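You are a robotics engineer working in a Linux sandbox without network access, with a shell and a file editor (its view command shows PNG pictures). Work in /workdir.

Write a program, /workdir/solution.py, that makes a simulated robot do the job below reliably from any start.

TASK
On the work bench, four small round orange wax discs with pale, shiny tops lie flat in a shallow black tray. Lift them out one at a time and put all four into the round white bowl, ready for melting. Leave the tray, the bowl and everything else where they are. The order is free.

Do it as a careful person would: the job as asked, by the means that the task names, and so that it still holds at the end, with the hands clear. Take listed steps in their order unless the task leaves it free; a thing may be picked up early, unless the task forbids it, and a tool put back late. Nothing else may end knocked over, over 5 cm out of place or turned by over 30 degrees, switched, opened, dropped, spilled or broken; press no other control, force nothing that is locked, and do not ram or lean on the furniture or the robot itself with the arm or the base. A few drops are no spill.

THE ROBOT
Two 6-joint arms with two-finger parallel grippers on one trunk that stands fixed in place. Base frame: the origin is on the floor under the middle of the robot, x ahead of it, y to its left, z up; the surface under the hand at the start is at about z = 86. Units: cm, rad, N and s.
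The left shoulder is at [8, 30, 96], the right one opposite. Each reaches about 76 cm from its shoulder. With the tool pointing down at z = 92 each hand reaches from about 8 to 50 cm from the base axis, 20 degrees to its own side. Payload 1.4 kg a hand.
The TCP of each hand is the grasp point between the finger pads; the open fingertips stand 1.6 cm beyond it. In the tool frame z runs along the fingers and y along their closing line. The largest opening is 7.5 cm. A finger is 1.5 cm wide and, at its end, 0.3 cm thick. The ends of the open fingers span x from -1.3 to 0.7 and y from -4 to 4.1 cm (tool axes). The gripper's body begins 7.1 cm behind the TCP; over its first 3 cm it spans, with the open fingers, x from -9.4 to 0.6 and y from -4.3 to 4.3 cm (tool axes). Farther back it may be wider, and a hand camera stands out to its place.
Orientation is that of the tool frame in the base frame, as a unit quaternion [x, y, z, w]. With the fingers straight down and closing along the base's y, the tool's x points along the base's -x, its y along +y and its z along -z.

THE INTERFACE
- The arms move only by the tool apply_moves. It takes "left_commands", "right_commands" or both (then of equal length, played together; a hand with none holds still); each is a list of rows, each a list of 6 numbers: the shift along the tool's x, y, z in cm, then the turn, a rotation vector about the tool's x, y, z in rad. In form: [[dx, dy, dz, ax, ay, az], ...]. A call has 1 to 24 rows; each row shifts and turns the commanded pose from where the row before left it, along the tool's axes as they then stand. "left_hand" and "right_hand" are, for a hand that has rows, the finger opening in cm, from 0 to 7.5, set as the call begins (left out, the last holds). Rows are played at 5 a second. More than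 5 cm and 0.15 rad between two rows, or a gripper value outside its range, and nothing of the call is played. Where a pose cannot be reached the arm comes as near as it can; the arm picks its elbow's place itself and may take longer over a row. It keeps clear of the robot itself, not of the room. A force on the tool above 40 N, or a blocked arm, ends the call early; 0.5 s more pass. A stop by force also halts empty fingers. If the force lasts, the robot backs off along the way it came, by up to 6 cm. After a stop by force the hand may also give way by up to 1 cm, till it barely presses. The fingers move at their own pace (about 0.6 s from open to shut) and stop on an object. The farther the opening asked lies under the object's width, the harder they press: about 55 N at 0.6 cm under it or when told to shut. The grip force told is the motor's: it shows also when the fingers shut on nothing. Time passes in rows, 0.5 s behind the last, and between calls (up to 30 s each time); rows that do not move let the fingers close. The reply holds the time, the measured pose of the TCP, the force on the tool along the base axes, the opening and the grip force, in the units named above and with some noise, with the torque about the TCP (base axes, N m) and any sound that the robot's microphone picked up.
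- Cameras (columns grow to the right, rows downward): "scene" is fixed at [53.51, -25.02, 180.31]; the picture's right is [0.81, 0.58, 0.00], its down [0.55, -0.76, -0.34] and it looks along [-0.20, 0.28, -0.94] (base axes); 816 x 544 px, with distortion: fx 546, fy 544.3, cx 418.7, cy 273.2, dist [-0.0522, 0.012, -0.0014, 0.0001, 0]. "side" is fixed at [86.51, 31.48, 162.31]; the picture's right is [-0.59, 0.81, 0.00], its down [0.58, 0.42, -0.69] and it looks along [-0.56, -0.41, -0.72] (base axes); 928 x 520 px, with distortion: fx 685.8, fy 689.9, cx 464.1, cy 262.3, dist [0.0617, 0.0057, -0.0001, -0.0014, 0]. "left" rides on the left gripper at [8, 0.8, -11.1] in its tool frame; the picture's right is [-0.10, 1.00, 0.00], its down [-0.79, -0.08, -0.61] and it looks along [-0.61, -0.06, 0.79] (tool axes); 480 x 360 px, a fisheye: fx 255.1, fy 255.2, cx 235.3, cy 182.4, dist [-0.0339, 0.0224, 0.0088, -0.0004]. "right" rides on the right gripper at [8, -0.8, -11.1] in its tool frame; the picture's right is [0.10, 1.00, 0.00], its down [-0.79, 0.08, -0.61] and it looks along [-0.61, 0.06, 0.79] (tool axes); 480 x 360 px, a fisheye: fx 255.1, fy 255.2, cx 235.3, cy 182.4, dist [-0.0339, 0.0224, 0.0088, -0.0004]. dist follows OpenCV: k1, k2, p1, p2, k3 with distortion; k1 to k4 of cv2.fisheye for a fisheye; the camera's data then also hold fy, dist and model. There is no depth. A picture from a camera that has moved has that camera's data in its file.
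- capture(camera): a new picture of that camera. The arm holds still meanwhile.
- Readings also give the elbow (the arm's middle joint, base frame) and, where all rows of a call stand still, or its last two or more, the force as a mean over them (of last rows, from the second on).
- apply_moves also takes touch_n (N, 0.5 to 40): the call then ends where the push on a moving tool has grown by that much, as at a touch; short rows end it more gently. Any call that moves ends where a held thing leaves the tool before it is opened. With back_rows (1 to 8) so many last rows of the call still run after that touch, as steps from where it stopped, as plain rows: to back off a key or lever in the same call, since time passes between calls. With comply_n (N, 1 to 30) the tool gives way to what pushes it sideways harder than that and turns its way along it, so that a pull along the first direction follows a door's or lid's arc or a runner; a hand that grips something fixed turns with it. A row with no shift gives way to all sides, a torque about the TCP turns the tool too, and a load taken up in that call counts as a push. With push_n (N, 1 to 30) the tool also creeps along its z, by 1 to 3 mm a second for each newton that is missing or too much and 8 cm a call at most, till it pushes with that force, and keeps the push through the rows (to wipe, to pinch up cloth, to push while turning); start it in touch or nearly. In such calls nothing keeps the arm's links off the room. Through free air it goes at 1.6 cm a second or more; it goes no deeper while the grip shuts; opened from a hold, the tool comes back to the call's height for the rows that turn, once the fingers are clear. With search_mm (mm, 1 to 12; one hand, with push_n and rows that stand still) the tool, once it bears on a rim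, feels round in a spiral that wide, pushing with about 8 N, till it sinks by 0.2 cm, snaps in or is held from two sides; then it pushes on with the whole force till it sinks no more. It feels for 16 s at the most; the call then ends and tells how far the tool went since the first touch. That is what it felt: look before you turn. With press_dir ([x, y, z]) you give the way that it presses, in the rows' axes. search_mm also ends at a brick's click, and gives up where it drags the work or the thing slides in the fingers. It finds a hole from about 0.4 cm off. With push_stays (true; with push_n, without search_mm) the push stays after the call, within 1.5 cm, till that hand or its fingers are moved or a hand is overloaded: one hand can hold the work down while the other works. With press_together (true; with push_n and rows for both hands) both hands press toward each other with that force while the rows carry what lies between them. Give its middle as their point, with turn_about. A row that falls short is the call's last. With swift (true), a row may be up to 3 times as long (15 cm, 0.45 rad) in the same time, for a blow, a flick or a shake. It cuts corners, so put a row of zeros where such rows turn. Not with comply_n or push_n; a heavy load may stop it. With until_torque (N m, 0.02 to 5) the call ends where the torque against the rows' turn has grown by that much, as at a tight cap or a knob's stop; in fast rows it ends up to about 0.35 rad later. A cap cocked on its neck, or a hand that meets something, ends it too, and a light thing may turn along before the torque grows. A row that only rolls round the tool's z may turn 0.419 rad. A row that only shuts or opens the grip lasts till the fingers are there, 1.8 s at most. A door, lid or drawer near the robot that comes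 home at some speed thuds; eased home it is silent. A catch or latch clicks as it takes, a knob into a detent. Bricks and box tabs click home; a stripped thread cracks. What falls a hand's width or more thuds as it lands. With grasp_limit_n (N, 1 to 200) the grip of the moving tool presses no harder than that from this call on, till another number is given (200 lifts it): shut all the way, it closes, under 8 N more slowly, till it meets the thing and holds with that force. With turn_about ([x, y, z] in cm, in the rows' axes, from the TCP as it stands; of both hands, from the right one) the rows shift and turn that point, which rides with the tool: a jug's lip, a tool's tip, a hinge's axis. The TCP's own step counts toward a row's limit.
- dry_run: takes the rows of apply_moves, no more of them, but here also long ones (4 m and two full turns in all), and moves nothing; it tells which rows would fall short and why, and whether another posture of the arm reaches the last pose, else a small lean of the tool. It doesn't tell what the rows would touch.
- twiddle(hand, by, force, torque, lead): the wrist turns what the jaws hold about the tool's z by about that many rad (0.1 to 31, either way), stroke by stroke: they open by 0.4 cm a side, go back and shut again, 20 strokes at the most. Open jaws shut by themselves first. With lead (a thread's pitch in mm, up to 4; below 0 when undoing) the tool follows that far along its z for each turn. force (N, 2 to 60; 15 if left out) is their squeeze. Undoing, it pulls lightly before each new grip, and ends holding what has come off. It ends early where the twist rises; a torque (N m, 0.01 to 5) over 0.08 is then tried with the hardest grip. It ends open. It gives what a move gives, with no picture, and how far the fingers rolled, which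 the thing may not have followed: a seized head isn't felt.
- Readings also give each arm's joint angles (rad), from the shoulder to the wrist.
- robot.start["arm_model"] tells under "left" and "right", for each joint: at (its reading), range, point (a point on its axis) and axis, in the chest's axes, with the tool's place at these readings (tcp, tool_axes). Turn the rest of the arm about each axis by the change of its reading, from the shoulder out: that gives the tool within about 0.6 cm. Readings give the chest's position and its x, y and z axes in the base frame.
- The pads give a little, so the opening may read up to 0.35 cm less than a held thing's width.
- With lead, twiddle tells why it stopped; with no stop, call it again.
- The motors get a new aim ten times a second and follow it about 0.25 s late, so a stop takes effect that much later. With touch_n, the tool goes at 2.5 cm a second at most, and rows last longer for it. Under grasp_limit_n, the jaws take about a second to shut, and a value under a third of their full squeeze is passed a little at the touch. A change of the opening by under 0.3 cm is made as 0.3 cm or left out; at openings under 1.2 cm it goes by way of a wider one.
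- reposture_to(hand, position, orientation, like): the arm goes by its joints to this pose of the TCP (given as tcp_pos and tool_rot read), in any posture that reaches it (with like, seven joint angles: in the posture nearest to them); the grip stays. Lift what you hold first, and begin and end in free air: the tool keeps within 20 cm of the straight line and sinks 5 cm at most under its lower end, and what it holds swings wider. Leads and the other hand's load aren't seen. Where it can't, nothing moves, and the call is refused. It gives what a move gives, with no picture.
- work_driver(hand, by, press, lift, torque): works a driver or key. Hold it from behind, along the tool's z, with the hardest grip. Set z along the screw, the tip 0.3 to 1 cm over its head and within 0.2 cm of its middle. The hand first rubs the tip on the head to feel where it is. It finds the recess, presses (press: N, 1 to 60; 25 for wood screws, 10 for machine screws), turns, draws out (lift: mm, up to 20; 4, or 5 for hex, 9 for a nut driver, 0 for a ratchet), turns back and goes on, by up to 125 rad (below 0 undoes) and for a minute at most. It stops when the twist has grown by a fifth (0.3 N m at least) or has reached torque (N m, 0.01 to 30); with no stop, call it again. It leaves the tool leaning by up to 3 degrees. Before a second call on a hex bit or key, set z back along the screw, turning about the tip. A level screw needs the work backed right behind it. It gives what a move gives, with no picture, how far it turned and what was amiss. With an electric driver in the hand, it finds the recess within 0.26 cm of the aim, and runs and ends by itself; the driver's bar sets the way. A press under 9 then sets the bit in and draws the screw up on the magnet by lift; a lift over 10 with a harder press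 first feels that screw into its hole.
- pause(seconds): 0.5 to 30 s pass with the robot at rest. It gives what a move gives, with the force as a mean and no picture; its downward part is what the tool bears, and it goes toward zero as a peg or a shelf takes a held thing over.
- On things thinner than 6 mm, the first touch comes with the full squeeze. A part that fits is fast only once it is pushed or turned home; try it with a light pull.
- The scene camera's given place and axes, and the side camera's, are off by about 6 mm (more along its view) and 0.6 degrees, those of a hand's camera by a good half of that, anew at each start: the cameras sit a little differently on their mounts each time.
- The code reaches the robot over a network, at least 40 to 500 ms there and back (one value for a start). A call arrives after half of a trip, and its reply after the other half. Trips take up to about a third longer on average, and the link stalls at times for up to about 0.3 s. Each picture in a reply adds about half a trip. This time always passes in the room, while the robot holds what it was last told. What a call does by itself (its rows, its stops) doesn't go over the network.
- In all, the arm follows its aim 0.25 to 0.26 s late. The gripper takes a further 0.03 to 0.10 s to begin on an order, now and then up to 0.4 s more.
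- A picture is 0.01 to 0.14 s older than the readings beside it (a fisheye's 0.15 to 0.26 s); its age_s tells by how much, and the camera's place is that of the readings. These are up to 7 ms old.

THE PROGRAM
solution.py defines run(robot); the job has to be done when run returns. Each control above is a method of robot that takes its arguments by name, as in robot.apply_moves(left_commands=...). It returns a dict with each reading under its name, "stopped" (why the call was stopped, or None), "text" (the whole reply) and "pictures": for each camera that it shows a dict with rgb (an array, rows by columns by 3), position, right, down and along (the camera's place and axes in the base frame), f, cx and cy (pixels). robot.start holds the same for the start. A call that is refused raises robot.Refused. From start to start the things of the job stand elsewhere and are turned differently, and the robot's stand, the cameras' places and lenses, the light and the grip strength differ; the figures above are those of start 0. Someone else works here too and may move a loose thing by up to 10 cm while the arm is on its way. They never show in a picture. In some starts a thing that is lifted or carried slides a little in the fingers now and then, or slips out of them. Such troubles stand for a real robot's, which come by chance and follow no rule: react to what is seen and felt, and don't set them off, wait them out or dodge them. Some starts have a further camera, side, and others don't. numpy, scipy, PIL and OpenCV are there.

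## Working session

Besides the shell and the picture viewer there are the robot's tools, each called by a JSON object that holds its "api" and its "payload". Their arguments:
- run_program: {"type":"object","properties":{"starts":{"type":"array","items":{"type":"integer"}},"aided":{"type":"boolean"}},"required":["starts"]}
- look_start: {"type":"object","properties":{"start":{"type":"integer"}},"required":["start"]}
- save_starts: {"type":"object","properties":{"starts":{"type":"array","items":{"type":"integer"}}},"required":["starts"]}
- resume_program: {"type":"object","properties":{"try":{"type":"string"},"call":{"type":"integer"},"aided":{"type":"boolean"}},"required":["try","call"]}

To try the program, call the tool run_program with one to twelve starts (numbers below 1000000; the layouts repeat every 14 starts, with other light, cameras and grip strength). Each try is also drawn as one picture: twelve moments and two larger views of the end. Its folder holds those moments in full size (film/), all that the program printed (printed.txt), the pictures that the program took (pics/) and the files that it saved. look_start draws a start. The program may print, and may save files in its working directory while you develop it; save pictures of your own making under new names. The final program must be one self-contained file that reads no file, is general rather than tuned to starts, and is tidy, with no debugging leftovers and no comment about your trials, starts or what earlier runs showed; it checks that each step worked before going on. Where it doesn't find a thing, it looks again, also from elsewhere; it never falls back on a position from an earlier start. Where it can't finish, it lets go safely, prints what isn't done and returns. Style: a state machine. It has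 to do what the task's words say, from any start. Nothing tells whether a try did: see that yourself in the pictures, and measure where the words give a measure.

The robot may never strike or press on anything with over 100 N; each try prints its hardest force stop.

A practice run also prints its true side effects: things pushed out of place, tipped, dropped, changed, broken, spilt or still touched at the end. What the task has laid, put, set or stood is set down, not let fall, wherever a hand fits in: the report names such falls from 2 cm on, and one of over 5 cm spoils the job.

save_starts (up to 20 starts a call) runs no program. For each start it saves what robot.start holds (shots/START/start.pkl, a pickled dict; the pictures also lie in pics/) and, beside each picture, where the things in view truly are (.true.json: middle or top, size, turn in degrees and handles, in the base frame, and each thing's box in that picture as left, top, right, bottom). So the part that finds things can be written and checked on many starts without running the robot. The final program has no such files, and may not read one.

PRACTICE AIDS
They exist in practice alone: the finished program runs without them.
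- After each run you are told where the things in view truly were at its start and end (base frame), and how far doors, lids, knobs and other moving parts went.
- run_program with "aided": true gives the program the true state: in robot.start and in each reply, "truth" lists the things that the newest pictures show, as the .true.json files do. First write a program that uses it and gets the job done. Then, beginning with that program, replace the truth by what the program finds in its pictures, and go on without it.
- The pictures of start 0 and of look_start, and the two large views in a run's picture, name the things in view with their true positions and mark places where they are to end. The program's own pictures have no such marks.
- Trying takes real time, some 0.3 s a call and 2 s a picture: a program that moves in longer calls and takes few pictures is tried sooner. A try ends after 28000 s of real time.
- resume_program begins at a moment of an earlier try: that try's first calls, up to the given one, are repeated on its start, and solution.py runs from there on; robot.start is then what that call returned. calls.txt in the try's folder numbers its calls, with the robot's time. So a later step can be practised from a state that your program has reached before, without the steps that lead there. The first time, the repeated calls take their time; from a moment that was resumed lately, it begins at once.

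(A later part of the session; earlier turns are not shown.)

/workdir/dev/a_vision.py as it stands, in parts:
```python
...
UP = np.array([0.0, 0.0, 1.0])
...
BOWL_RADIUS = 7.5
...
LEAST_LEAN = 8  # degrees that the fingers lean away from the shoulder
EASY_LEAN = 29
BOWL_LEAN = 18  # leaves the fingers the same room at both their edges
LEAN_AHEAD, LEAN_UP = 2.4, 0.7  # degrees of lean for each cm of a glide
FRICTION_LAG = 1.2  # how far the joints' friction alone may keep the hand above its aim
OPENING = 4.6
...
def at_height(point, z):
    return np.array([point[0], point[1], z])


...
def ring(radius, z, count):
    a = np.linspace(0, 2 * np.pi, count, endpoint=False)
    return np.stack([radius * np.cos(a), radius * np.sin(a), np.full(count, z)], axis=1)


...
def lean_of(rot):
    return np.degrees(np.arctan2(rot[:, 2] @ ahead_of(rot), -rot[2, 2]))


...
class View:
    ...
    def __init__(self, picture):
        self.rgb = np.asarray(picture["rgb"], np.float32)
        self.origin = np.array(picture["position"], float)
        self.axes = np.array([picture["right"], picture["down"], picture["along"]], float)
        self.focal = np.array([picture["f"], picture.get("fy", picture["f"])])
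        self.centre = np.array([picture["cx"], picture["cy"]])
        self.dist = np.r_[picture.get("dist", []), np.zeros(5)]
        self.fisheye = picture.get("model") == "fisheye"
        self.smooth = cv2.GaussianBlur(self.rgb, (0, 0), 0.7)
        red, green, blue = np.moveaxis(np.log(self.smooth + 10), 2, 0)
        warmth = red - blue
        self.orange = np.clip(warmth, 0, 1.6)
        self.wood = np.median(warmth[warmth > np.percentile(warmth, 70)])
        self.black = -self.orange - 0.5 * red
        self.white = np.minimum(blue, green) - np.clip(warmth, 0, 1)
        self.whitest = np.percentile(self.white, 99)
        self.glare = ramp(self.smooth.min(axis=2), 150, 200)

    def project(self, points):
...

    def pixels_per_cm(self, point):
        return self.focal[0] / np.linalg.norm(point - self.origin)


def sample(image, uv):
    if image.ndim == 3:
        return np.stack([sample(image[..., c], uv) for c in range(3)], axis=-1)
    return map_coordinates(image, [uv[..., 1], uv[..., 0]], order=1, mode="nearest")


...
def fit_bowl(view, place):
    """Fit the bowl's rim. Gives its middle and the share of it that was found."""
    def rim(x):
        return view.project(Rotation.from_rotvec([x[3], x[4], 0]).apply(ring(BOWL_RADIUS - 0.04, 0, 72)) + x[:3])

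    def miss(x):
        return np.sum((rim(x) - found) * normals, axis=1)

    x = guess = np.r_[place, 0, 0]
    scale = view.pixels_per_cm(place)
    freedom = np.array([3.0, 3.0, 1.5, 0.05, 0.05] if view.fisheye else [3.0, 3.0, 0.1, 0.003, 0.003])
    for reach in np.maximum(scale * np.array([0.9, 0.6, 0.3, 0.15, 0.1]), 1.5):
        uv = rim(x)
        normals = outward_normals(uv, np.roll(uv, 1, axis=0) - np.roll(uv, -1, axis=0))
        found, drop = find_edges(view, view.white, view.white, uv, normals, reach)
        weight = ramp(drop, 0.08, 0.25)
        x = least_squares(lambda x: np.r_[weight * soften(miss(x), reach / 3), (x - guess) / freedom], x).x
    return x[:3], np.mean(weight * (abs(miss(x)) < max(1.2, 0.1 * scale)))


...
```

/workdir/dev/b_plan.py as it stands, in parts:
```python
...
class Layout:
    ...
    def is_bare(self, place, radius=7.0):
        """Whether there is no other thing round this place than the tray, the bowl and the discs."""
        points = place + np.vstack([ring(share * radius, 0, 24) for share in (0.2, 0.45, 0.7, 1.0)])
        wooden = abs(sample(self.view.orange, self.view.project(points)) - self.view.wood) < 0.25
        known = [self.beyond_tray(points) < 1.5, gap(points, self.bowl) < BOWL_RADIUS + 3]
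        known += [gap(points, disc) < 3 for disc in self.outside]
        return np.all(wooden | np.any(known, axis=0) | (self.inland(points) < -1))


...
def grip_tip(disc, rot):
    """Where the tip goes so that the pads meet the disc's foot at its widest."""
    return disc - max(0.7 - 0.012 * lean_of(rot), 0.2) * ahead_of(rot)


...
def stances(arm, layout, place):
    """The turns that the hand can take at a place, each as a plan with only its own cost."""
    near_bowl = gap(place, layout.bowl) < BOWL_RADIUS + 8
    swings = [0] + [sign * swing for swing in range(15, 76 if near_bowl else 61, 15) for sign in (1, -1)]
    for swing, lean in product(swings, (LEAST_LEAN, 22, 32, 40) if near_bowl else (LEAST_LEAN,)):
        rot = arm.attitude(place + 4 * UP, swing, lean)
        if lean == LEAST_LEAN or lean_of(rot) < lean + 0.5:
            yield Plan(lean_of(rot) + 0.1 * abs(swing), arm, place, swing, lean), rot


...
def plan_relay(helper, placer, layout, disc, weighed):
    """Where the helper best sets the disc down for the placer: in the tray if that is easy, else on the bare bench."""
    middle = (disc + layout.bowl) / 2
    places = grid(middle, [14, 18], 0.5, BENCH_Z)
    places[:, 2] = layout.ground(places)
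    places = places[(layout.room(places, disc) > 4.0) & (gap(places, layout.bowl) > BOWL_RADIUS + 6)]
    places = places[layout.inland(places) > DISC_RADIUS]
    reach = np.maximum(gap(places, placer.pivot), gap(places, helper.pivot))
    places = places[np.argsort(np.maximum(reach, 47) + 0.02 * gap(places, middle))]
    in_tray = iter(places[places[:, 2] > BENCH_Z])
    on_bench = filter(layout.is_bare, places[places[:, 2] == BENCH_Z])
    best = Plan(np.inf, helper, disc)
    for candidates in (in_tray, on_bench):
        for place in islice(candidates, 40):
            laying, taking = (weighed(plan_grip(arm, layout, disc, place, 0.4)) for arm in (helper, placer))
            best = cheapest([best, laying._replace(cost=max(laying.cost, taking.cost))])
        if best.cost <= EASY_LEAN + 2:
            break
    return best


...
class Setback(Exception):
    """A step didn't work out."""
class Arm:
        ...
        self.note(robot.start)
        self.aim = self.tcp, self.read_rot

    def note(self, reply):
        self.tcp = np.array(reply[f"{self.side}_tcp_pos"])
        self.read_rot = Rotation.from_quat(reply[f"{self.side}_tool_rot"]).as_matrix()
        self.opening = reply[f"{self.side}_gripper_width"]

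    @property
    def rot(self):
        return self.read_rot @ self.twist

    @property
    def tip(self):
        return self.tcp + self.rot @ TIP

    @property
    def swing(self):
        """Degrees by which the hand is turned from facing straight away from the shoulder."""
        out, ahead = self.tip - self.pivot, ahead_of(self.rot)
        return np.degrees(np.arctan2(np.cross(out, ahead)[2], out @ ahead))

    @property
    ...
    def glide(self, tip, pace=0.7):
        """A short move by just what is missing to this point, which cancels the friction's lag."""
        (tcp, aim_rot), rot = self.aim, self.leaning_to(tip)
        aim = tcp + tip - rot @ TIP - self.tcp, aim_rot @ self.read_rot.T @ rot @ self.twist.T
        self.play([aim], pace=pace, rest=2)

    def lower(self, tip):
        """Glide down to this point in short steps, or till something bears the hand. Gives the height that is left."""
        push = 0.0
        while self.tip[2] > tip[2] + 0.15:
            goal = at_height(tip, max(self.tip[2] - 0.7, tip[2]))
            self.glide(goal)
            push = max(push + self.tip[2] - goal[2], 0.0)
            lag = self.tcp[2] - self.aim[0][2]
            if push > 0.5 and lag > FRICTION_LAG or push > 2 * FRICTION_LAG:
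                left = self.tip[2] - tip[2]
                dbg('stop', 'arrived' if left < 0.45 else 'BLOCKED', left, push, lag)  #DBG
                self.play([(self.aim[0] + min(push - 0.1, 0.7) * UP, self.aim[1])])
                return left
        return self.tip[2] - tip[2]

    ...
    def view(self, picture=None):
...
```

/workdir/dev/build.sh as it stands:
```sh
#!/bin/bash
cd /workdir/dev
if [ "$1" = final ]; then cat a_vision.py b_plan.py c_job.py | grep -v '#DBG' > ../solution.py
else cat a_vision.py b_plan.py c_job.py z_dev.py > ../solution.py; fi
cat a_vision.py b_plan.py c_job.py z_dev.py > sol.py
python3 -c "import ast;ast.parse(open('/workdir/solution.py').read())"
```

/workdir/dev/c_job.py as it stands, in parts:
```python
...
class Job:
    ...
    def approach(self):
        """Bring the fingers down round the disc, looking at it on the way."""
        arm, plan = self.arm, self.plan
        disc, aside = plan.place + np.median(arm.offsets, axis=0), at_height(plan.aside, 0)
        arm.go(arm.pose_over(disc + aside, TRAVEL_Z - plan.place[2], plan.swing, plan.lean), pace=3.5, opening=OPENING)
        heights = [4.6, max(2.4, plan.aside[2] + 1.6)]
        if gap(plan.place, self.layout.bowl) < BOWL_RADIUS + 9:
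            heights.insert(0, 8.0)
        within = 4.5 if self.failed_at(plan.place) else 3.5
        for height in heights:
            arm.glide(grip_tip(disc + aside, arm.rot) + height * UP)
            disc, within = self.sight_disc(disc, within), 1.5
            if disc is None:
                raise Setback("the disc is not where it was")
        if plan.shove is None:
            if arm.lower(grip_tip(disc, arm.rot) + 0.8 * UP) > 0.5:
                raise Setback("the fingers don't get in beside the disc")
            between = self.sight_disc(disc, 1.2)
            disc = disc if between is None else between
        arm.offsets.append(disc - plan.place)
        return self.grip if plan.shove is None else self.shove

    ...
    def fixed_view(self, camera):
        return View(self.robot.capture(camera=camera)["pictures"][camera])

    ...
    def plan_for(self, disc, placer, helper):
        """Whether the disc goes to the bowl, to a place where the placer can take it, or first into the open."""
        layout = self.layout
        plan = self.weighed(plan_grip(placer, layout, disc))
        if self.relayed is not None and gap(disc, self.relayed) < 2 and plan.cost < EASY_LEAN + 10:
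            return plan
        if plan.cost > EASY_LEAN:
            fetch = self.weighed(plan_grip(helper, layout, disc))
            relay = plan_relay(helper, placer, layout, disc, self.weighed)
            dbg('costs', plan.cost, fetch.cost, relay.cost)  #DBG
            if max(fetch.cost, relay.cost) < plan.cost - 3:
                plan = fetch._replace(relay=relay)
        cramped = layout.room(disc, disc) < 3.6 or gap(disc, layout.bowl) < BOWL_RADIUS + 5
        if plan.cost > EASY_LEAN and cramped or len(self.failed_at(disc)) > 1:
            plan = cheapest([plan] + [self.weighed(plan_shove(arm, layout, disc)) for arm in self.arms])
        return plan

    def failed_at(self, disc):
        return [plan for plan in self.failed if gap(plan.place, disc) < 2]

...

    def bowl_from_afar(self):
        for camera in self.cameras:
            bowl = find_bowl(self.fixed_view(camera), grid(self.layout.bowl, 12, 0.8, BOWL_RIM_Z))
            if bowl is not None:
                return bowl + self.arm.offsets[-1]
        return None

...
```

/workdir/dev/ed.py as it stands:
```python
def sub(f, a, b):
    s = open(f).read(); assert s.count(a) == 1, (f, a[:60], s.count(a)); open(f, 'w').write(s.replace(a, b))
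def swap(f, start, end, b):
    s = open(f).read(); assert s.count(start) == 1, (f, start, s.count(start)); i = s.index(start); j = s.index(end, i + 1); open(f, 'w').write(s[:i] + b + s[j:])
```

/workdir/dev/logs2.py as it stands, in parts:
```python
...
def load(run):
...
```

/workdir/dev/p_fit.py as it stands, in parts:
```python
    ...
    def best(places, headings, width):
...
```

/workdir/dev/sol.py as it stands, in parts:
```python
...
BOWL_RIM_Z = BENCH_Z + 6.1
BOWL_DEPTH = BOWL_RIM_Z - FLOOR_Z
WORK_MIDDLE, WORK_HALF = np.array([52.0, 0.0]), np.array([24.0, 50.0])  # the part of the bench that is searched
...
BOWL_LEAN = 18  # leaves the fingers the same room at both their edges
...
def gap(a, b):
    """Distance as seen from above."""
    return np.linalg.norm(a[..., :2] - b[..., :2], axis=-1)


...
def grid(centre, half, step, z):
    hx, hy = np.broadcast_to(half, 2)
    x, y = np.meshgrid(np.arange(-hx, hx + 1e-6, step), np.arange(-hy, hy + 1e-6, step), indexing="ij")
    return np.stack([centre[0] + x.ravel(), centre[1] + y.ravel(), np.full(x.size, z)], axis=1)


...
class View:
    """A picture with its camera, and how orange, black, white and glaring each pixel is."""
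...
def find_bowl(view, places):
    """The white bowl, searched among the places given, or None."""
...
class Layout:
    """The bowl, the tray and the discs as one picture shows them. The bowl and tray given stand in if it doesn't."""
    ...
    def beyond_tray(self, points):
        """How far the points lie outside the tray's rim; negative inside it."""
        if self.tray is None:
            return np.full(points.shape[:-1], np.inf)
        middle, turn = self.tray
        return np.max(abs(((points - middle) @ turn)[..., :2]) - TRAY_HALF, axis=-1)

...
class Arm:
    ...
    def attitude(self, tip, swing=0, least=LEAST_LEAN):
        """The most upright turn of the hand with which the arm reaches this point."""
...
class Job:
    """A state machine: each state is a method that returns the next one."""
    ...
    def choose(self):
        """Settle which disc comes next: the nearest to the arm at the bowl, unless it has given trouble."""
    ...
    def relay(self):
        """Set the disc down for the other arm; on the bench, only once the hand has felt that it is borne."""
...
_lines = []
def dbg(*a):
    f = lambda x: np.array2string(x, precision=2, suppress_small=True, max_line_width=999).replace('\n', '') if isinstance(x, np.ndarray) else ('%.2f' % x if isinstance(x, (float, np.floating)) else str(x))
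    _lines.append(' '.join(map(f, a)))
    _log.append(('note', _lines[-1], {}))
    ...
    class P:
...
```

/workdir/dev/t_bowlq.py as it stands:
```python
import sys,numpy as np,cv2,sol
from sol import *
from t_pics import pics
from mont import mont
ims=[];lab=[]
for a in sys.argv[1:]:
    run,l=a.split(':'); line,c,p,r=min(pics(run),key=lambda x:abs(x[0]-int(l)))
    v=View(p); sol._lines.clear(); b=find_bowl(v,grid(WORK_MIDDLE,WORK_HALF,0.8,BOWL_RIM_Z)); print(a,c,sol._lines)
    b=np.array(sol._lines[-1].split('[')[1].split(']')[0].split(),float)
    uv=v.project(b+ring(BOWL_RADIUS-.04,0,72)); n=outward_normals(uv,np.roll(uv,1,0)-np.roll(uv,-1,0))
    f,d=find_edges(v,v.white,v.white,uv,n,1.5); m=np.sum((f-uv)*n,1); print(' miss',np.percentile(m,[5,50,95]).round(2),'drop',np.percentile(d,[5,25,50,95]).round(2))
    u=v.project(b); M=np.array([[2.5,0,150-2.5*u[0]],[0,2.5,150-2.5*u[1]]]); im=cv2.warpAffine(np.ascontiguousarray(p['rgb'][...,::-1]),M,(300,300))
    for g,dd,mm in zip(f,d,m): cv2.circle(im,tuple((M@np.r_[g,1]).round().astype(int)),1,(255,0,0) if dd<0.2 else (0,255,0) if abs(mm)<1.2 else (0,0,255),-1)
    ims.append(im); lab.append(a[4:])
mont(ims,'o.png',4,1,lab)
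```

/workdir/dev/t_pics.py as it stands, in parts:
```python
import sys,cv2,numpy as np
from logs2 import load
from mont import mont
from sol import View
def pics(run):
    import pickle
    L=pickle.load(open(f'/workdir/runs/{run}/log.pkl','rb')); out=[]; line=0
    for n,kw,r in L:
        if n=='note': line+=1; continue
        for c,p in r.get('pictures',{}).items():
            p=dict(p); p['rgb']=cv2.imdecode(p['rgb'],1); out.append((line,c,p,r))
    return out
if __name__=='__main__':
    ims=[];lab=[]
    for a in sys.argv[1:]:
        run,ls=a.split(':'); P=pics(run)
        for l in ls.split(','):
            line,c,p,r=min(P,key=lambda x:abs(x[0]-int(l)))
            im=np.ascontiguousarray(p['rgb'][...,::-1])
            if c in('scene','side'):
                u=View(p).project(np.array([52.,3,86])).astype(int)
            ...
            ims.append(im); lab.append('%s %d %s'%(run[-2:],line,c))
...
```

View /workdir/dev/o.png

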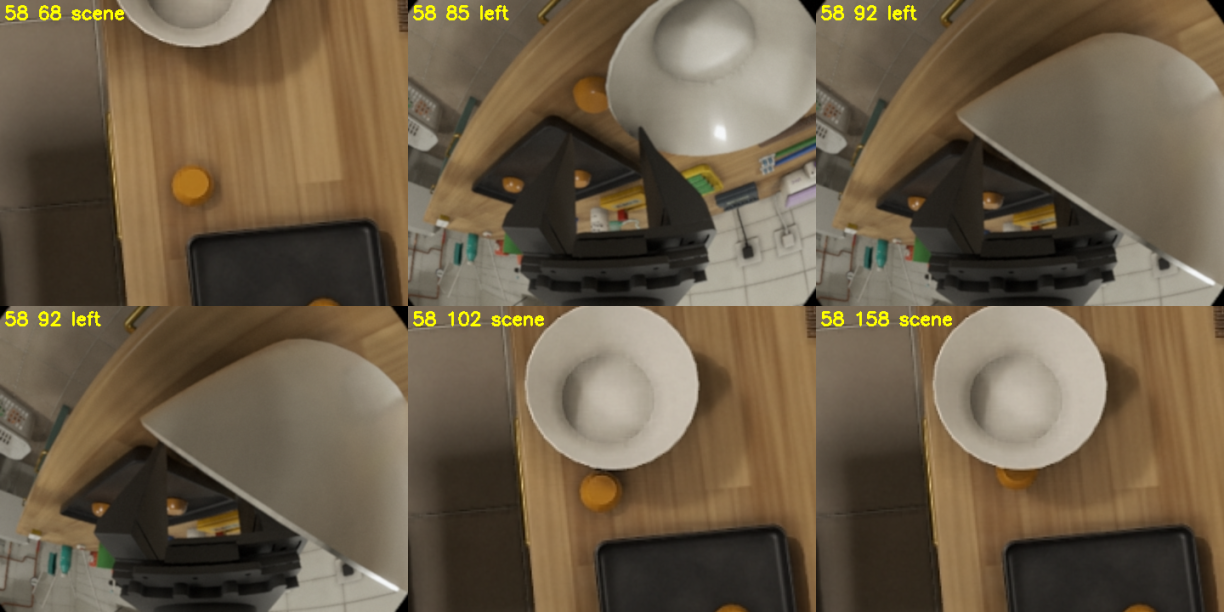

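```bash
cd /workdir/dev && ls ../runs | tail -70 | tr '\n' ' '; echo; for r in $(ls ../runs | grep -E '^0(1[5-9]|2[0-9])_'); do [ -f ../runs/$r/trace.txt ] && python3 t_sum2.py $r 2>/dev/null | awk -v r=$r '{ if ($1 ~ /^[0-9]+$/) { c=($4 ~ /^b/)?$5:$4; if (c+0>43 && r!="027_start58") print r, $0 } }'; done | cut -c1-170
```

```text
011_start7 011_start8 011_start9 012_start14 012_start19 012_start22 012_start24 012_start26 012_start29 013_start0 014_start0 015_start15 015_start16 015_start17 015_start18 015_start20 015_start29 016_start16 016_start21 016_start26 016_start30 017_start14 017_start19 017_start22 017_start24 017_start30 017_start32 018_start14 018_start16 018_start19 018_start24 018_start32 019_start32 020_start14 020_start16 020_start19 020_start24 020_start35 021_start40 022_start41 022_start42 022_start43 022_start44 022_start45 022_start46 022_start47 022_start48 022_start49 022_start50 022_start51 022_start52 023_start41 024_start40 024_start41 025_start0 025_start12 025_start3 026_start54 027_start55 027_start56 027_start57 027_start58 027_start59 027_start60 027_start61 027_start62 027_start63 027_start64 027_start65 027_start66 
017_start14 134 r [46.4,2.2,86.8] b9.0 84.2 45 room 1.4 lean 40 >T q.70 q.72 q.39
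017_start14 186 r [46.3,2.2,86.8] b9.0 89.2 45 room 1.4 lean 40 >T q.56 q.59 BLK
017_start14 241 r [46.3,2.2,86.8] b9.0 94.2 45 room 1.4 lean 40 >T q.59 q.80
017_start14 297 r [46.3,2.2,86.8] b9.0 99.2 45 room 1.4 lean 40 >T q.57 q.62 dz0.3 | l44 w3.64 dz0.4
017_start32 848 r  49.4 45 room 2.4 lean 8 >T q.80 q.51
017_start32 1106 r  53.8 45 room 2.4 lean 8 >T q.79 q.64
020_start16 136 l [54.8,10.7,86.8] b8.4 89.8 45 room 1.1 lean 32 shove [ 1.3 -3.3 -0. ] dz0.3
020_start19 142 l [52.8,12.8,86.8] b10.2 54.5 0 room 2.9 lean 8 shove [-2.7 -2.3 -0. ] q.77 q.69 q.76 dz0.4
020_start24 170 l [47.1,22.3,86.8]t180 b9.1 56.5 30 room 1.5 lean 8 shove [ 1.2 -3.3 -0. ] BLK dz0.5
025_start0 403 r [58.5,-6.0,87.2] b20.6 54.2 45 room 1.8 lean 8 >T q.79 dz0.1 | l39 w3.67 LOST
025_start12 307 l [53.3,-1.3,87.2] b22.4 62.8 45 room 1.9 lean 8 shove [ 2.3 -2.6 -0. ] q.75 q.76 dz-0.2
025_start12 658 r [63.0,-23.8,87.2] b45.4 49.2 15 room 2.0 lean 8 shove [-2.8 2.2 0. ] dz0.1
```

```bash
cd /workdir/dev && python3 t_sum2.py 027_start58 | tail -14 | cut -c1-150; cat t_plan.py; cat t_plan3.py; cat t_det.py
```

```text
903 r [51.7,2.0,86.8] b6.5 76.9 0 room 5.3 lean 8 shove [-0.1 -3.6 -0. ] q.69 q.37
954 r [51.7,2.0,86.8] b6.5 89.7 0 room 5.4 lean 8 >T q.71 q.49
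1005 r [51.7,2.0,86.8] b6.5 91.1 0 room 5.4 lean 8 shove [-0.8 3.5 0. ] q.69 q.73
1055 r [51.7,2.0,86.8] b6.5 94.7 0 room 5.5 lean 8 >T q.74 q.72
1107 r [51.7,2.0,86.8] b6.5 86.9 0 room 5.3 lean 8 shove [-0.0 -3.6 0. ] q.73 q.77
1157 r [51.7,2.0,86.8] b6.5 89.3 0 room 5.4 lean 8 >T q.74 q.77 BLK
1211 r [51.7,2.0,86.8] b6.5 91.9 0 room 5.3 lean 8 shove [-0.1 -3.6 0. ] q.70 q.80
1262 r [51.7,2.0,86.8] b6.5 94.7 0 room 5.3 lean 8 >T q.72 q.77
1313 r [51.7,2.0,86.8] b6.5 96.9 0 room 5.3 lean 8 shove [-0.1 -3.6 -0. ] q.68 q.45
1364 r [51.7,2.0,86.8] b6.5 89.3 0 room 5.2 lean 8 >T q.71 q.81
1414 r [51.7,2.0,86.8] b6.5 101.9 0 room 5.3 lean 8 shove [-0.1 -3.6 0. ] q.73 q.48
1466 r [51.7,2.0,86.8] b6.5 104.7 0 room 5.3 lean 8 >T q.69 q.75
1516 r [51.7,2.0,86.8] b6.5 106.9 0 room 5.4 lean 8 shove [-0.8 3.5 -0. ] q.71 q.77
1566 r [51.7,2.0,86.8] b6.5 109.3 0 room 5.4 lean 8 >T q.71 q.75
from sol import *
import sol,pickle,time,sys,json
from multiprocessing import Pool
np.set_printoptions(precision=1,suppress=True,linewidth=200)
EDGE=[39,39,44,39,39,39,39,39,39,34,34,34,44,34]
def one(s):
    st=pickle.load(open(f'../shots/{s}/start.pkl','rb'))
    class Rb: start=st
    j=Job(Rb()); t=time.time()
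    j.layout=L=Layout(View(st['pictures']['scene'])); t1=time.time()-t
    q=[l for l in sol._lines if l.startswith('tray')][-1].split()[-1]; sc=[l for l in sol._lines if l.startswith('scale')][-1].split()[-1]
    out=[];tm=0
    if len(L.outside)!=4: out.append('N%d'%len(L.outside))
    while L.outside and L.tray:
        t=time.time(); j.choose(); p=j.plan; tm=max(tm,time.time()-t)
        rest=[d for d in L.outside if d is not p.place]
        if p.shove is not None:
            out.append('S'); L.outside=rest+[p.place+p.shove]
        elif p.relay:
            out.append('R%d>%s'%(p.cost,'B%.0f'%(p.relay.place[0]-EDGE[s%14]) if p.relay.place[2]<86.2 else 'T'))
            L.outside=rest+[p.relay.place]; j.relayed=p.relay.place
        else:
            out.append('L%d'%(p.cost)); L.outside=rest
        if len(out)>10: break
    return '%d q%s s%s t%.1f %.1f  %s'%(s,q,sc,t1,tm,' '.join(out))
if __name__=='__main__':
    with Pool(2) as P:
        for r in P.imap(one,range(int(sys.argv[1]),int(sys.argv[2]))): print(r)
from sol import *
import sol,pickle,time,sys
from multiprocessing import Pool
np.set_printoptions(precision=1,suppress=True,linewidth=200)
def one(s):
    st=pickle.load(open(f'../shots/{s}/start.pkl','rb'))
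    class Rb: start=st
    j=Job(Rb())
    j.layout=L=Layout(View(st['pictures']['scene']))
    res=[]; w=unit((L.tray[0]+[-3.5,9,0]-L.bowl)*[1,1,0])
    for r,a in [(8,0),(8.8,0),(9.6,-15),(9.6,15),(10.5,0),(11.5,0),(12.5,0)]:
        d=L.bowl+r*Rotation.from_euler('z',a,degrees=True).apply(w); d[2]=L.ground(d)
        L.outside=[d]; out=[]; tm=0
        while L.outside and len(out)<4:
            t=time.time(); n=j.choose(); p=j.plan; tm=max(tm,time.time()-t)
            if n==j.report: out.append('NONE'); break
            lean=lean_of(p.arm.attitude(p.place+4*UP,p.swing,p.lean))
            tag='%s c%d l%d s%d'%(p.arm.side[0],p.cost,lean,p.swing)
            if p.shove is not None:
                out.append(('D' if p.aside[2]==DRAG_HEIGHT else 'S')+tag); L.outside=[p.place+0.85*p.shove]
            elif p.relay: out.append('R'+tag); break
            else: out.append('L'+tag); break
        res.append('%d %s t%.1f  %s'%(s,(r,a),tm,' | '.join(out)))
    return res
with Pool(2) as P:
    for r in P.map(one,list(map(int,sys.argv[1:]))): print('\n'.join(r))
from sol import *
import sol,pickle,json,glob,sys
from multiprocessing import Pool
def one(s):
    st=pickle.load(open(f'../shots/{s}/start.pkl','rb')); out=[]
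    for cam in ('scene','side'):
        if cam not in st['pictures']: continue
        T=json.load(open(glob.glob(f'../shots/{s}/pics/*{cam}.true.json')[0]))['things']
        D=[np.array(o['centre']) for o in T if o['name']=='wax disc']
        Tr=[np.array(o['centre']) for o in T if o['name']=='makeup tray']
        sol._lines.clear()
        L=Layout(View(st['pictures'][cam]))
        c=[l for l in sol._lines if l.startswith('cand')]
        sc=[tuple(map(float,l.split()[-2:])) for l in c]
        pos=[np.array(l[l.index('[')+1:l.index(']')].split(),float) for l in c]
        good=[x for x,p in zip(sc,pos) if D and min(gap(p,d) for d in D)<2.8]; bad=[(x,p.round()[:2].tolist()) for x,p in zip(sc,pos) if not(D and min(gap(p,d) for d in D)<2.8)]
        rel=max([min(gap(o-L.tray[0],d-Tr[0]) for d in D) for o in L.outside]) if L.tray and Tr else -1
        out.append((s,cam,len(L.outside),len(D),L.bowl is not None,len(L.inside),round(rel,2),min(good,key=sum,default=None),max(bad,key=lambda b:sum(b[0]),default=None)))
    return out
with Pool(2) as P:
    R=[r for rs in P.map(one,range(int(sys.argv[1]),int(sys.argv[2]))) for r in rs]
for r in R:
    if r[2]!=4 or not r[4] or r[5] or r[6]>0.4 or r[6]<0 or (r[8] and (r[8][0][1]>0.55)): print(r)
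for cam in('scene','side'):
    print(cam,sum(r[1]==cam for r in R),'rel err',np.percentile([r[6] for r in R if r[1]==cam and r[6]>=0],[50,90,100]),'worst good',sorted([r[7] for r in R if r[1]==cam and r[7]],key=sum)[:3])
```

```bash
cd /workdir/dev && sed -n 520,600p ../runs/027_start58/trace.txt | grep -v truth | cut -c1-150 | head -70; echo; for r in $(ls ../runs | grep -E '^0(17|18|2[0-9])_'); do [ $r != 027_start58 ] && grep -h '^spots' ../runs/$r/trace.txt; done | python3 -c "
import sys,numpy as np
v=[max(eval(l[6:]),default=0) for l in sys.stdin]; print(len(v),np.percentile(v,[0,0.5,1,2,5,10,50]))"; sed -n '540,$p' ../runs/027_start58/trace.txt | grep '^spots' | tr '\n' ' ' | cut -c1-600
```

```text
bowl [51.57  8.28 92.07] 0.99
cand [72.5 -9.5 86.4] 0.39 0.41
cand [ 72.5 -18.5  86.4] 0.21 0.33
survey [ 70.22  41.1  169.78] [51.57  8.28 92.07] out [] in [[53.42  7.73 86.4 ] [50.22  9.73 86.4 ] [49.22  6.93 86.4 ]]
mv l 413.70 tip [ 41.95  21.11 101.47] lag [-0.06  0.11 -0.13] tilt 8.13 w 4.59 0.00 F [-4.8  1.7 -2.7]  
mv l 416.90 tip [ 43.     2.5  101.66] lag [ 0.93 -0.46  0.07] tilt 15.58 w 4.59 0.10 F [-5.8  4.2 -4.8]  
mv l 421.20 tip [29.97 40.08 97.33] lag [-0.01  0.07 -0.27] tilt 15.07 w 4.59 0.00 F [4.9 0.2 3.1]  
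bowl [52.43  8.16 92.06] 0.82
cand [76.   3.5 86.4] 0.21 0.36
survey [ 33.12  24.14 113.08] [52.43  8.16 92.06] out [] in [[52.28  8.41 86.4 ]]
bowl [52.45  7.37 92.94] 1.00
cand [ 73.5 -14.5  86.4] 0.41 0.76
cand [ 73.5 -17.5  86.4] 0.33 0.63
cand [73.5 -3.  86.4] 0.27 0.51
scale 100.01
tray [ 59.43 -19.89  86.4 ] 90.15 0.75
survey [ 35.04   9.6  111.94] [52.45  7.37 92.94] out [[ 73.5  -14.75  86.  ]] in [[50.9   8.62 86.4 ] [54.5   6.62 86.4 ] [51.3   5.82 86.4 ]]
STATE choose
costs 156.26 90.23 39.00
choose right [ 73.5  -14.75  86.  ] 90.23 0 room 5.58 lean 8   [ 55.48 -11.19  86.4 ]
STATE approach
mv r 426.30 tip [ 74.12 -14.88  96.51] lag [ 0.1  -0.55  0.73] tilt 60.49 w 4.58 0.00 F [-1.4  0.4  0.5]  
mv r 429.40 tip [ 73.65 -14.28  90.35] lag [-0.03 -0.45  0.33] tilt 55.42 w 4.58 0.00 F [-7.  -1.8 -1. ]  
spots [0.66, 0.38, 0.25]
fit 0 [ 73.14 -14.74  86.  ] [13.01  0.86] 0.66
fit 0.03 [ 73.24 -15.11  86.3 ] [11.98  0.9 ] 0.66
fit 0.12 [ 67.69 -16.08  87.59] [20.39  1.18] 0.64
disc [ 73.14 -14.74  86.  ] d [-0.86 -0.41 -0.17] axis [13.01  0.86] q 0.66
mv r 433.80 tip [ 73.11 -14.52  88.79] lag [ 0.12 -0.19  0.72] tilt 52.77 w 4.58 0.00 F [-1.2 -0.4  0.8]  
spots []
fit 0 [ 73.94 -14.63  86.44] [9.23 0.11] 0.72
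fit 0.03 [ 74.86 -14.06  86.58] [3.34 1.71] 0.45
fit 0.12 [ 73.34 -14.88  86.88] [11.94 -2.62] 0.47
disc [ 73.94 -14.63  86.44] d [0.8  0.11 0.44] axis [9.23 0.11] q 0.72
mv r 438.90 tip [ 73.79 -14.55  88.84] lag [ 0.15 -0.08  1.45] tilt 54.21 w 4.58 0.00 F [-2.  -0.4  1.6]  
stop BLOCKED 1.60 0.74 1.45
mv r 440.20 tip [ 73.73 -14.56  88.78] lag [ 0.09 -0.09  0.75] tilt 54.06 w 4.58 0.10 F [-5.2 -1.4  0.2]  
STATE withdraw
mv r 442.50 tip [ 73.74 -14.66  94.05] lag [ 0.04 -0.09 -1.52] tilt 57.42 w 4.58 0.00 F [ 5.1  0.9 -1.2]  
mv r 446.60 tip [ 30.19 -40.47  97.87] lag [ 0.2  -0.46  0.27] tilt 15.28 w 4.58 0.00 F [ 2.3 -0.3  1.6]  
STATE survey
bowl [52.13  8.64 92.15] 0.56
cand [ 73.  -17.5  86.4] 0.33 0.35
cand [51.5  1.  86.4] 0.30 0.50
cand [ 73.  -10.5  86.4] 0.28 0.40
cand [ 72.  -13.5  86.4] 0.25 0.19
survey [ 43.87 -13.93 184.68] [52.13  8.64 92.15] out [] in [[53.98  7.89 86.4 ] [50.38 10.29 86.4 ] [49.58  7.49 86.4 ]]
bowl [51.57  8.28 92.07] 0.99
cand [72.5 -9.5 86.4] 0.39 0.36
cand [ 72.5 -18.5  86.4] 0.20 0.33
survey [ 70.22  41.1  169.78] [51.57  8.28 92.07] out [] in [[53.42  7.73 86.4 ] [50.22  9.53 86.4 ]]
mv l 451.80 tip [ 42.03  21.09 100.99] lag [ 0.02  0.08 -0.61] tilt 8.10 w 4.59 0.00 F [-5.6  1.1 -3.7]  
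mv l 454.90 tip [ 43.16   1.9  101.93] lag [ 1.06 -1.04  0.34] tilt 16.66 w 4.59 0.00 F [-3.4  1.8 -2.5]  
mv l 459.20 tip [29.92 40.03 97.48] lag [-0.07  0.01 -0.12] tilt 15.43 w 4.59 0.00 F [ 0.6 -1.   0.5]  
bowl [52.43  8.09 92.05] 0.78
cand [75.5  3.5 86.4] 0.25 0.41
survey [ 33.21  24.05 112.64] [52.43  8.09 92.05] out [] in [[52.28  8.34 86.4 ]]
bowl [52.45  7.43 92.97] 1.00
cand [ 73.5 -15.   86.4] 0.41 0.77
cand [ 74.  -18.   86.4] 0.32 0.58
cand [74.  -4.  86.4] 0.25 0.55
cand [74.5  1.5 86.4] 0.21 0.43
scale 100.05
tray [ 59.52 -19.85  86.4 ] 90.30 0.74
survey [ 35.03   9.12 112.05] [52.45  7.43 92.97] out [[ 73.5  -15.12  86.  ]] in [[51.1   8.48 86.4 ] [54.5   6.68 86.4 ]]
STATE choose
costs 156.26 95.23 39.00
choose right [ 73.5  -15.12  86.  ] 95.23 0 room 5.51 lean 8   [ 55.48 -11.35  86.4 ]
STATE approach
mv r 464.30 tip [ 74.   -15.37  96.66] lag [-0.01 -0.66  0.88] tilt 60.50 w 4.58 0.10 F [-10.5  -2.   -2. ]  

1177 [0.   0.   0.   0.26 0.4  0.54 1.04]
spots [0.66, 0.38, 0.25] spots [] spots [0.63, 0.45, 0.36] spots [0.26, 0.22] spots [0.64, 0.46, 0.37] spots [0.21] spots [0.52, 0.38, 0.31] spots [] spots [0.64, 0.44, 0.35] spots [0.23] spots [0.6, 0.43, 0.33] spots [] spots [0.59, 0.44, 0.36] spots [] spots [0.65, 0.46, 0.38] spots [] spots [0.6, 0.44, 0.37] spots [] spots [0.65, 0.47, 0.36] spots [] spots [0.66, 0.46, 0.38] spots [0.44, 0.37] spots [0.65, 0.46, 0.37] spots [0.23] spots [0.63, 0.47, 0.38] spots [] spots [0.63, 0.45, 0.35] spots [0.24] spots [0.63, 0.47, 0.37] spots [0.25, 0.24] spots [0.56, 0.44, 0.35] spots [] spots [0.66,
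```

```bash
cd /workdir/dev && mkdir -p old/v15b && cp a_vision.py b_plan.py c_job.py old/v15b/ && cat > /tmp/e1.py <<'EOF'
from ed import *
A,B,C='a_vision.py','b_plan.py','c_job.py'
# free scale for the bowl
sub(A,"""    def rim(x):
        return view.project(Rotation.from_rotvec([x[3], x[4], 0]).apply(ring(BOWL_RADIUS - 0.04, 0, 72)) + x[:3])
""","""    def rim(x):
        return view.project(Rotation.from_rotvec([x[3], x[4], 0]).apply(ring(x[5], 0, 72)) + x[:3])
""")
sub(A,"x = guess = np.r_[place, 0, 0]\n","x = guess = np.r_[place, 0, 0, BOWL_RADIUS - 0.04]  # middle, tilt and radius\n")
sub(A,"[3.0, 3.0, 1.5, 0.05, 0.05] if view.fisheye else [3.0, 3.0, 0.1, 0.003, 0.003])","[3.0, 3.0, 1.5, 0.05, 0.05, 0.002] if view.fisheye else [3.0, 3.0, 0.1, 0.003, 0.003, 0.1])")
sub(A,"""    def pixels_per_cm(self, point):
""","""    def shows_wood(self, points):
        return abs(sample(self.orange, self.project(points)) - self.wood) < 0.25

    def pixels_per_cm(self, point):
""")
sub(A,"EASY_LEAN = 29\n","EASY_LEAN, SAFE_LEAN, MOST_LEAN = 29, 42, 50\n")
sub(B,"""        wooden = abs(sample(self.view.orange, self.view.project(points)) - self.view.wood) < 0.25
""","")
sub(B,"return np.all(wooden | np.any","return np.all(self.view.shows_wood(points) | np.any")
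sub(B,"        if lean == LEAST_LEAN or lean_of(rot) < lean + 0.5:\n","        if lean_of(rot) < (MOST_LEAN if lean == LEAST_LEAN else lean + 0.5):\n")
sub(B,"        if best.cost <= EASY_LEAN + 2:\n","        if best.cost <= SAFE_LEAN:\n")
sub(B,"in the tray if that is easy, else","in the tray if it can, else")
sub(B,"""    @property
    def holding(self):""","""    @property
    def lag(self):
        \"\"\"How far the hand stays above its aim.\"\"\"
        return self.tcp[2] - self.aim[0][2]

    @property
    def holding(self):""")
sub(B,"""            lag = self.tcp[2] - self.aim[0][2]
            if push > 0.5 and lag > FRICTION_LAG or""","""            if push > 0.5 and self.lag > FRICTION_LAG or""")
sub(B,"left, push, lag)  #DBG","left, push, self.lag)  #DBG")
sub(C,"""pace=3.5, opening=OPENING)
""","""pace=3.5, opening=OPENING)
        if self.bowl_has_moved():
            return self.withdraw
""")
sub(C,"""            arm.glide(grip_tip(disc + aside, arm.rot) + height * UP)
""","""            arm.glide(grip_tip(disc + aside, arm.rot) + height * UP)
            if arm.lag > FRICTION_LAG + 0.3:
                raise Setback("something is in the hand's way")
""")
sub(C,"""    def bowl_from_afar(self):""","""    def bowl_has_moved(self):
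        \"\"\"An arm may hide the bowl, but wood in its place shows that it has gone.\"\"\"
        place = self.layout.bowl + ring(BOWL_RADIUS - 1.5, 0, 32)
        dbg('wood', [np.mean(self.fixed_view(camera).shows_wood(place)) for camera in self.cameras[:1]])  #DBG
        return any(np.mean(self.fixed_view(camera).shows_wood(place)) > 0.25 for camera in self.cameras[:1])

    def bowl_from_afar(self):""")
sub(C,"and plan.cost < EASY_LEAN + 10:","and plan.cost <= SAFE_LEAN:")
EOF
python3 - <<'EOF'
import sys; sys.path.insert(0,'/workdir/dev'); exec(open('/tmp/e1.py').read())
EOF
./build.sh && python3 t_bowlq.py 027_start58:68 027_start58:102 027_start57:5 027_start59:5 && time python3 t_det.py 0 40
```

```text
027_start58:68 scene ['bowl [52.3  19.26 92.11] 1.00']
 miss [0.75 1.02 1.3 ] drop [0.94 1.33 1.54 1.98]
027_start58:102 scene ['bowl [52.05  8.79 92.11] 1.00']
 miss [0.8  1.09 1.31] drop [0.92 1.17 1.31 1.9 ]
027_start57:5 scene ['bowl [46.3  16.46 92.11] 1.00']
 miss [0.4  0.66 0.86] drop [1.06 1.13 1.17 1.44]
027_start59:5 scene ['bowl [46.47 24.56 92.1 ] 0.88']
 miss [-1.58 -0.01  0.29] drop [0.3  0.57 0.83 1.73]
(16, 'scene', 4, 4, True, 0, np.float64(0.25), (0.69, 0.91), ((0.26, 0.57), [74.0, -10.0]))
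(27, 'side', 2, 4, True, 0, np.float64(0.2), (0.92, 0.95), ((0.22, 0.39), [60.0, 7.0]))
(32, 'side', 4, 4, True, 0, np.float64(0.56), (1.07, 0.96), ((0.27, 0.56), [69.0, -10.0]))
scene 40 rel err [0.16  0.251 0.28 ] worst good [(0.69, 0.91), (0.8, 0.88), (0.82, 0.93)]
side 40 rel err [0.185 0.311 0.56 ] worst good [(0.76, 0.92), (0.96, 0.73), (0.74, 0.95)]
real	0m37.782s
user	1m4.234s
sys	0m1.483s
```

```bash
cd /workdir/dev && python3 - <<'EOF'
from ed import *
C='c_job.py'
swap(C,"    def bowl_has_moved(self):","    def bowl_from_afar(self):",'''    def bowl_has_moved(self):
        """An arm may hide the bowl, but wood in its place shows that it has gone."""
        place = self.layout.bowl + ring(BOWL_RADIUS - 1.5, 0, 32)
        shares = [np.mean(self.fixed_view(camera).shows_wood(place)) for camera in self.cameras[:1]]
        dbg('wood', *shares)  #DBG
        return max(shares, default=0.0) > 0.25

''')
EOF
./build.sh; cat > t_bq.py <<'EOF'
from sol import *
import sol,pickle,json,glob,sys
from multiprocessing import Pool
def one(s):
    st=pickle.load(open(f'../shots/{s}/start.pkl','rb')); out=[]
    for cam in ('scene','side'):
        if cam not in st['pictures']: continue
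        T=json.load(open(glob.glob(f'../shots/{s}/pics/*{cam}.true.json')[0]))['things']
        B=[np.array(o['centre']) for o in T if o['name']=='washing bowl'][0]
        v=View(st['pictures'][cam]); places=grid(WORK_MIDDLE, WORK_HALF, 0.8, BOWL_RIM_Z)
        sol._lines.clear(); b=find_bowl(v,places); q=float(sol._lines[-1].split()[-1])
        sol._lines.clear(); find_bowl(v,places[gap(places,B)>14]); q2=float(sol._lines[-1].split()[-1])
        out.append((cam,q,q2,gap(b,B),np.mean(v.shows_wood(b+ring(6,0,32)))))
    return out
with Pool(2) as P: R=[r for rs in P.map(one,range(40)) for r in rs]
for cam in('scene','side'):
    a=np.array([r[1:] for r in R if r[0]==cam]); print(cam,np.percentile(a,[0,10,50,90,100],axis=0).T.round(2))
EOF
python3 t_bq.py; python3 t_plan.py 0 14
```

```text
scene [[0.69 0.86 0.99 1.   1.  ]
 [0.15 0.19 0.24 0.31 0.4 ]
 [0.12 0.36 0.84 1.59 1.9 ]
 [0.   0.   0.   0.   1.  ]]
side [[0.54 0.75 0.99 1.   1.  ]
 [0.   0.17 0.23 0.31 0.39]
 [0.12 0.24 0.56 0.94 2.04]
 [0.   0.   0.   0.   0.03]]
0 q0.84 s99.11 t1.0 0.1  R7>T L28 R18>T L28 R7>T L28 R13>T L28
1 q0.92 s99.54 t0.8 0.1  R11>T L26 R22>T L26 R7>T L26 R16>T L26
2 q0.84 s99.79 t0.7 0.1  R16>T L40 R28>T L40 R12>T L40 R24>T L40
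3 q1.00 s99.49 t0.8 0.1  L22 R16>T L15 R7>T L15 R9>T L15
4 q0.89 s98.66 t0.7 0.1  L21 R15>T L15 R7>T L15 R8>T L15
5 q1.00 s98.38 t0.9 0.1  L14 L24 L28 R14>T L12
6 q0.85 s98.48 t0.9 0.1  R10>T L23 R21>T L23 R7>T L23 R15>T L23
7 q0.92 s99.17 t1.0 0.1  L27 R22>T L20 R7>T L20 R14>T L20
8 q0.90 s99.51 t0.8 0.1  R13>T L24 R24>T L24 R7>T L24 R18>T L24
9 q1.00 s98.97 t0.8 0.1  L22 R13>T L14 R7>T L15 R7>T L15
10 q0.93 s98.94 t1.0 0.1  L8 L17 L23 R7>T L7
11 q1.00 s99.34 t0.9 0.1  L22 R16>T L14 R7>T L14 R8>T L14
12 q0.98 s98.60 t1.1 0.1  R21>T L29 R33>T L29 R14>T L29 R26>T L29
13 q1.00 s99.08 t1.1 0.1  L7 L15 L21 R7>T L7
```

```bash
cd /workdir/dev && cat > /tmp/w.py <<'EOF'
import sys; sys.path.insert(0,'/workdir/dev')
from sol import *
import pickle
rows=[]
for s in range(40):
    st=pickle.load(open(f'/workdir/shots/{s}/start.pkl','rb'))
    v=View(st['pictures']['scene']); b=find_bowl(v,grid(WORK_MIDDLE, WORK_HALF, 0.8, BOWL_RIM_Z))
    uv=v.project(b+ring(6,0,32)); uo=v.project(b+ring(9.5,0,32))
    rows.append((s,v.wood,np.median(sample(v.orange,uv)),np.median(sample(v.orange,uo)),v.whitest,np.median(sample(v.white,uv)),np.percentile(sample(v.white,uv),10),np.median(sample(v.white,uo)),np.mean(v.shows_wood(b+ring(6,0,32)))))
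for r in sorted(rows,key=lambda r:r[1]-r[2])[:10]: print(np.round(r,2))
EOF
python3 /tmp/w.py
```

```text
[20.    0.21  0.    0.19  5.48  5.33  5.25  4.51  1.  ]
[13.    0.34  0.    0.37  5.58  5.32  5.24  4.3   0.  ]
[17.    0.43  0.03  0.31  5.58  5.29  5.01  4.54  0.  ]
[8.   0.45 0.03 0.29 5.57 5.31 5.17 4.56 0.  ]
[26.    0.43  0.    0.42  5.56  5.35  5.17  4.31  0.  ]
[16.    0.45  0.02  0.43  5.57  5.21  5.11  4.19  0.  ]
[25.    0.5   0.07  0.44  5.43  5.1   4.92  4.23  0.  ]
[3.   0.56 0.13 0.55 5.46 5.02 4.62 4.02 0.  ]
[2.   0.61 0.18 0.64 5.47 5.07 4.71 3.83 0.  ]
[3.10e+01 4.60e-01 3.00e-02 4.40e-01 5.56e+00 5.32e+00 5.12e+00 4.41e+00
 0.00e+00]
```

```bash
cd /workdir/dev && python3 - <<'EOF'
from ed import *
A,B,C='a_vision.py','b_plan.py','c_job.py'
sub(A,"        warmth = red - blue\n","        self.warmth = warmth = red - blue\n")
sub(A,"abs(sample(self.orange, self.project(points)) - self.wood) < 0.25","abs(sample(self.warmth, self.project(points)) - self.wood) < 0.25")
sub(C,"""        if self.bowl_has_moved():
            return self.withdraw
""","""        if not self.failed_at(plan.place) and self.bowl_has_moved():
            raise Setback("the bowl has been moved")
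""")
EOF
./build.sh; python3 t_bq.py; cat > /tmp/w2.py <<'EOF'
import sys; sys.path.insert(0,'/workdir/dev')
from sol import *
import pickle,glob,os
from t_pics import pics
from multiprocessing import Pool
def one(run):
    L=[l for l in open(f'/workdir/runs/{run}/trace.txt')]; out=[]
    for line,c,p,r in pics(run):
        if c!='scene' or 'truth' not in r: continue
        B=[np.array(o['centre']) for o in r['truth'] if o['name']=='washing bowl']
        if not B: continue
        v=View(p); b=find_bowl(v,grid(B[0],4,0.8,BOWL_RIM_Z))
        if b is None: b=at_height(B[0],BOWL_RIM_Z)
        out.append((np.mean(v.shows_wood(b+ring(6,0,32))), max(np.mean(v.shows_wood(b+d+ring(6,0,32))) for d in ([0,5,0],))))
    a=np.array(out); return run,a[:,0].max().round(2),a[:,1].min().round(2)
runs=[os.path.basename(r) for r in sorted(glob.glob('/workdir/runs/027_*'))]
with Pool(2) as P: print(*P.map(one,runs),sep='\n')
EOF
python3 /tmp/w2.py
```

```text
scene [[0.69 0.86 0.99 1.   1.  ]
 [0.15 0.19 0.24 0.31 0.4 ]
 [0.12 0.36 0.84 1.59 1.9 ]
 [0.   0.   0.   0.   0.  ]]
side [[0.54 0.75 0.99 1.   1.  ]
 [0.   0.17 0.23 0.31 0.39]
 [0.12 0.24 0.56 0.94 2.04]
 [0.   0.   0.   0.   0.03]]
('027_start55', np.float64(0.0), np.float64(0.44))
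('027_start56', np.float64(0.03), np.float64(0.53))
('027_start57', np.float64(0.0), np.float64(0.34))
('027_start58', np.float64(0.0), np.float64(0.38))
('027_start59', np.float64(0.0), np.float64(0.19))
('027_start60', np.float64(0.12), np.float64(0.53))
('027_start61', np.float64(0.03), np.float64(0.47))
('027_start62', np.float64(0.06), np.float64(0.53))
('027_start63', np.float64(0.06), np.float64(0.53))
('027_start64', np.float64(0.0), np.float64(0.44))
('027_start65', np.float64(0.0), np.float64(0.53))
('027_start66', np.float64(0.0), np.float64(0.5))
```

```bash
cd /workdir/dev && cat > t_plan4.py <<'EOF'
from sol import *
import sol,pickle,time,sys,json
from multiprocessing import Pool
np.set_printoptions(precision=1,suppress=True,linewidth=200)
EDGE=[39,39,44,39,39,39,39,39,39,34,34,34,44,34]
def one(s):
    st=pickle.load(open(f'../shots/{s}/start.pkl','rb'))
    class Rb: start=st
    L=Layout(View(st['pictures']['scene'])); b0=L.bowl.copy(); D=list(L.outside); res=[]
    for a in range(0,360,45):
        j=Job(Rb()); j.layout=L; L.bowl=b0+10*np.array([np.cos(np.radians(a)),np.sin(np.radians(a)),0]); L.outside=list(D)
        if L.beyond_tray(L.bowl)<7 or L.bowl[0]<EDGE[s%14]+5: continue
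        placer=min(j.arms,key=lambda arm:gap(arm.pivot,L.bowl))
        out=['bl%d'%lean_of(placer.attitude(L.bowl-BOWL_DEPTH*UP+4*UP,0,BOWL_LEAN))]
        while L.outside:
            n=j.choose(); p=j.plan
            if n==j.report: out.append('NONE'); break
            rest=[d for d in L.outside if d is not p.place]
            if p.shove is not None: out.append('S%d'%p.cost); L.outside=rest+[p.place+p.shove]
            elif p.relay:
                out.append('R%d>%s'%(p.cost,'B' if p.relay.place[2]<86.2 else 'T')); L.outside=rest+[p.relay.place]; j.relayed=p.relay.place
            else: out.append('L%d'%(p.cost)); L.outside=rest
            if len(out)>14: break
        t=' '.join(out)
        if 'B' in t or 'NONE' in t or 'S' in t or len(out)>9 or int(out[0][2:])>33 or any(int(o[1:])>40 for o in out if o[0]=='L'): res.append('%d a%d %s %s'%(s,a,L.bowl[:2],t))
    return res
with Pool(2) as P:
    for r in P.imap(one,range(14)):
        if r: print('\n'.join(r))
EOF
python3 t_plan4.py
```

```text
12 a0 [65.4 21.1] bl34 R21>T L29 R33>T L29 R14>T L29 R26>T L29
```

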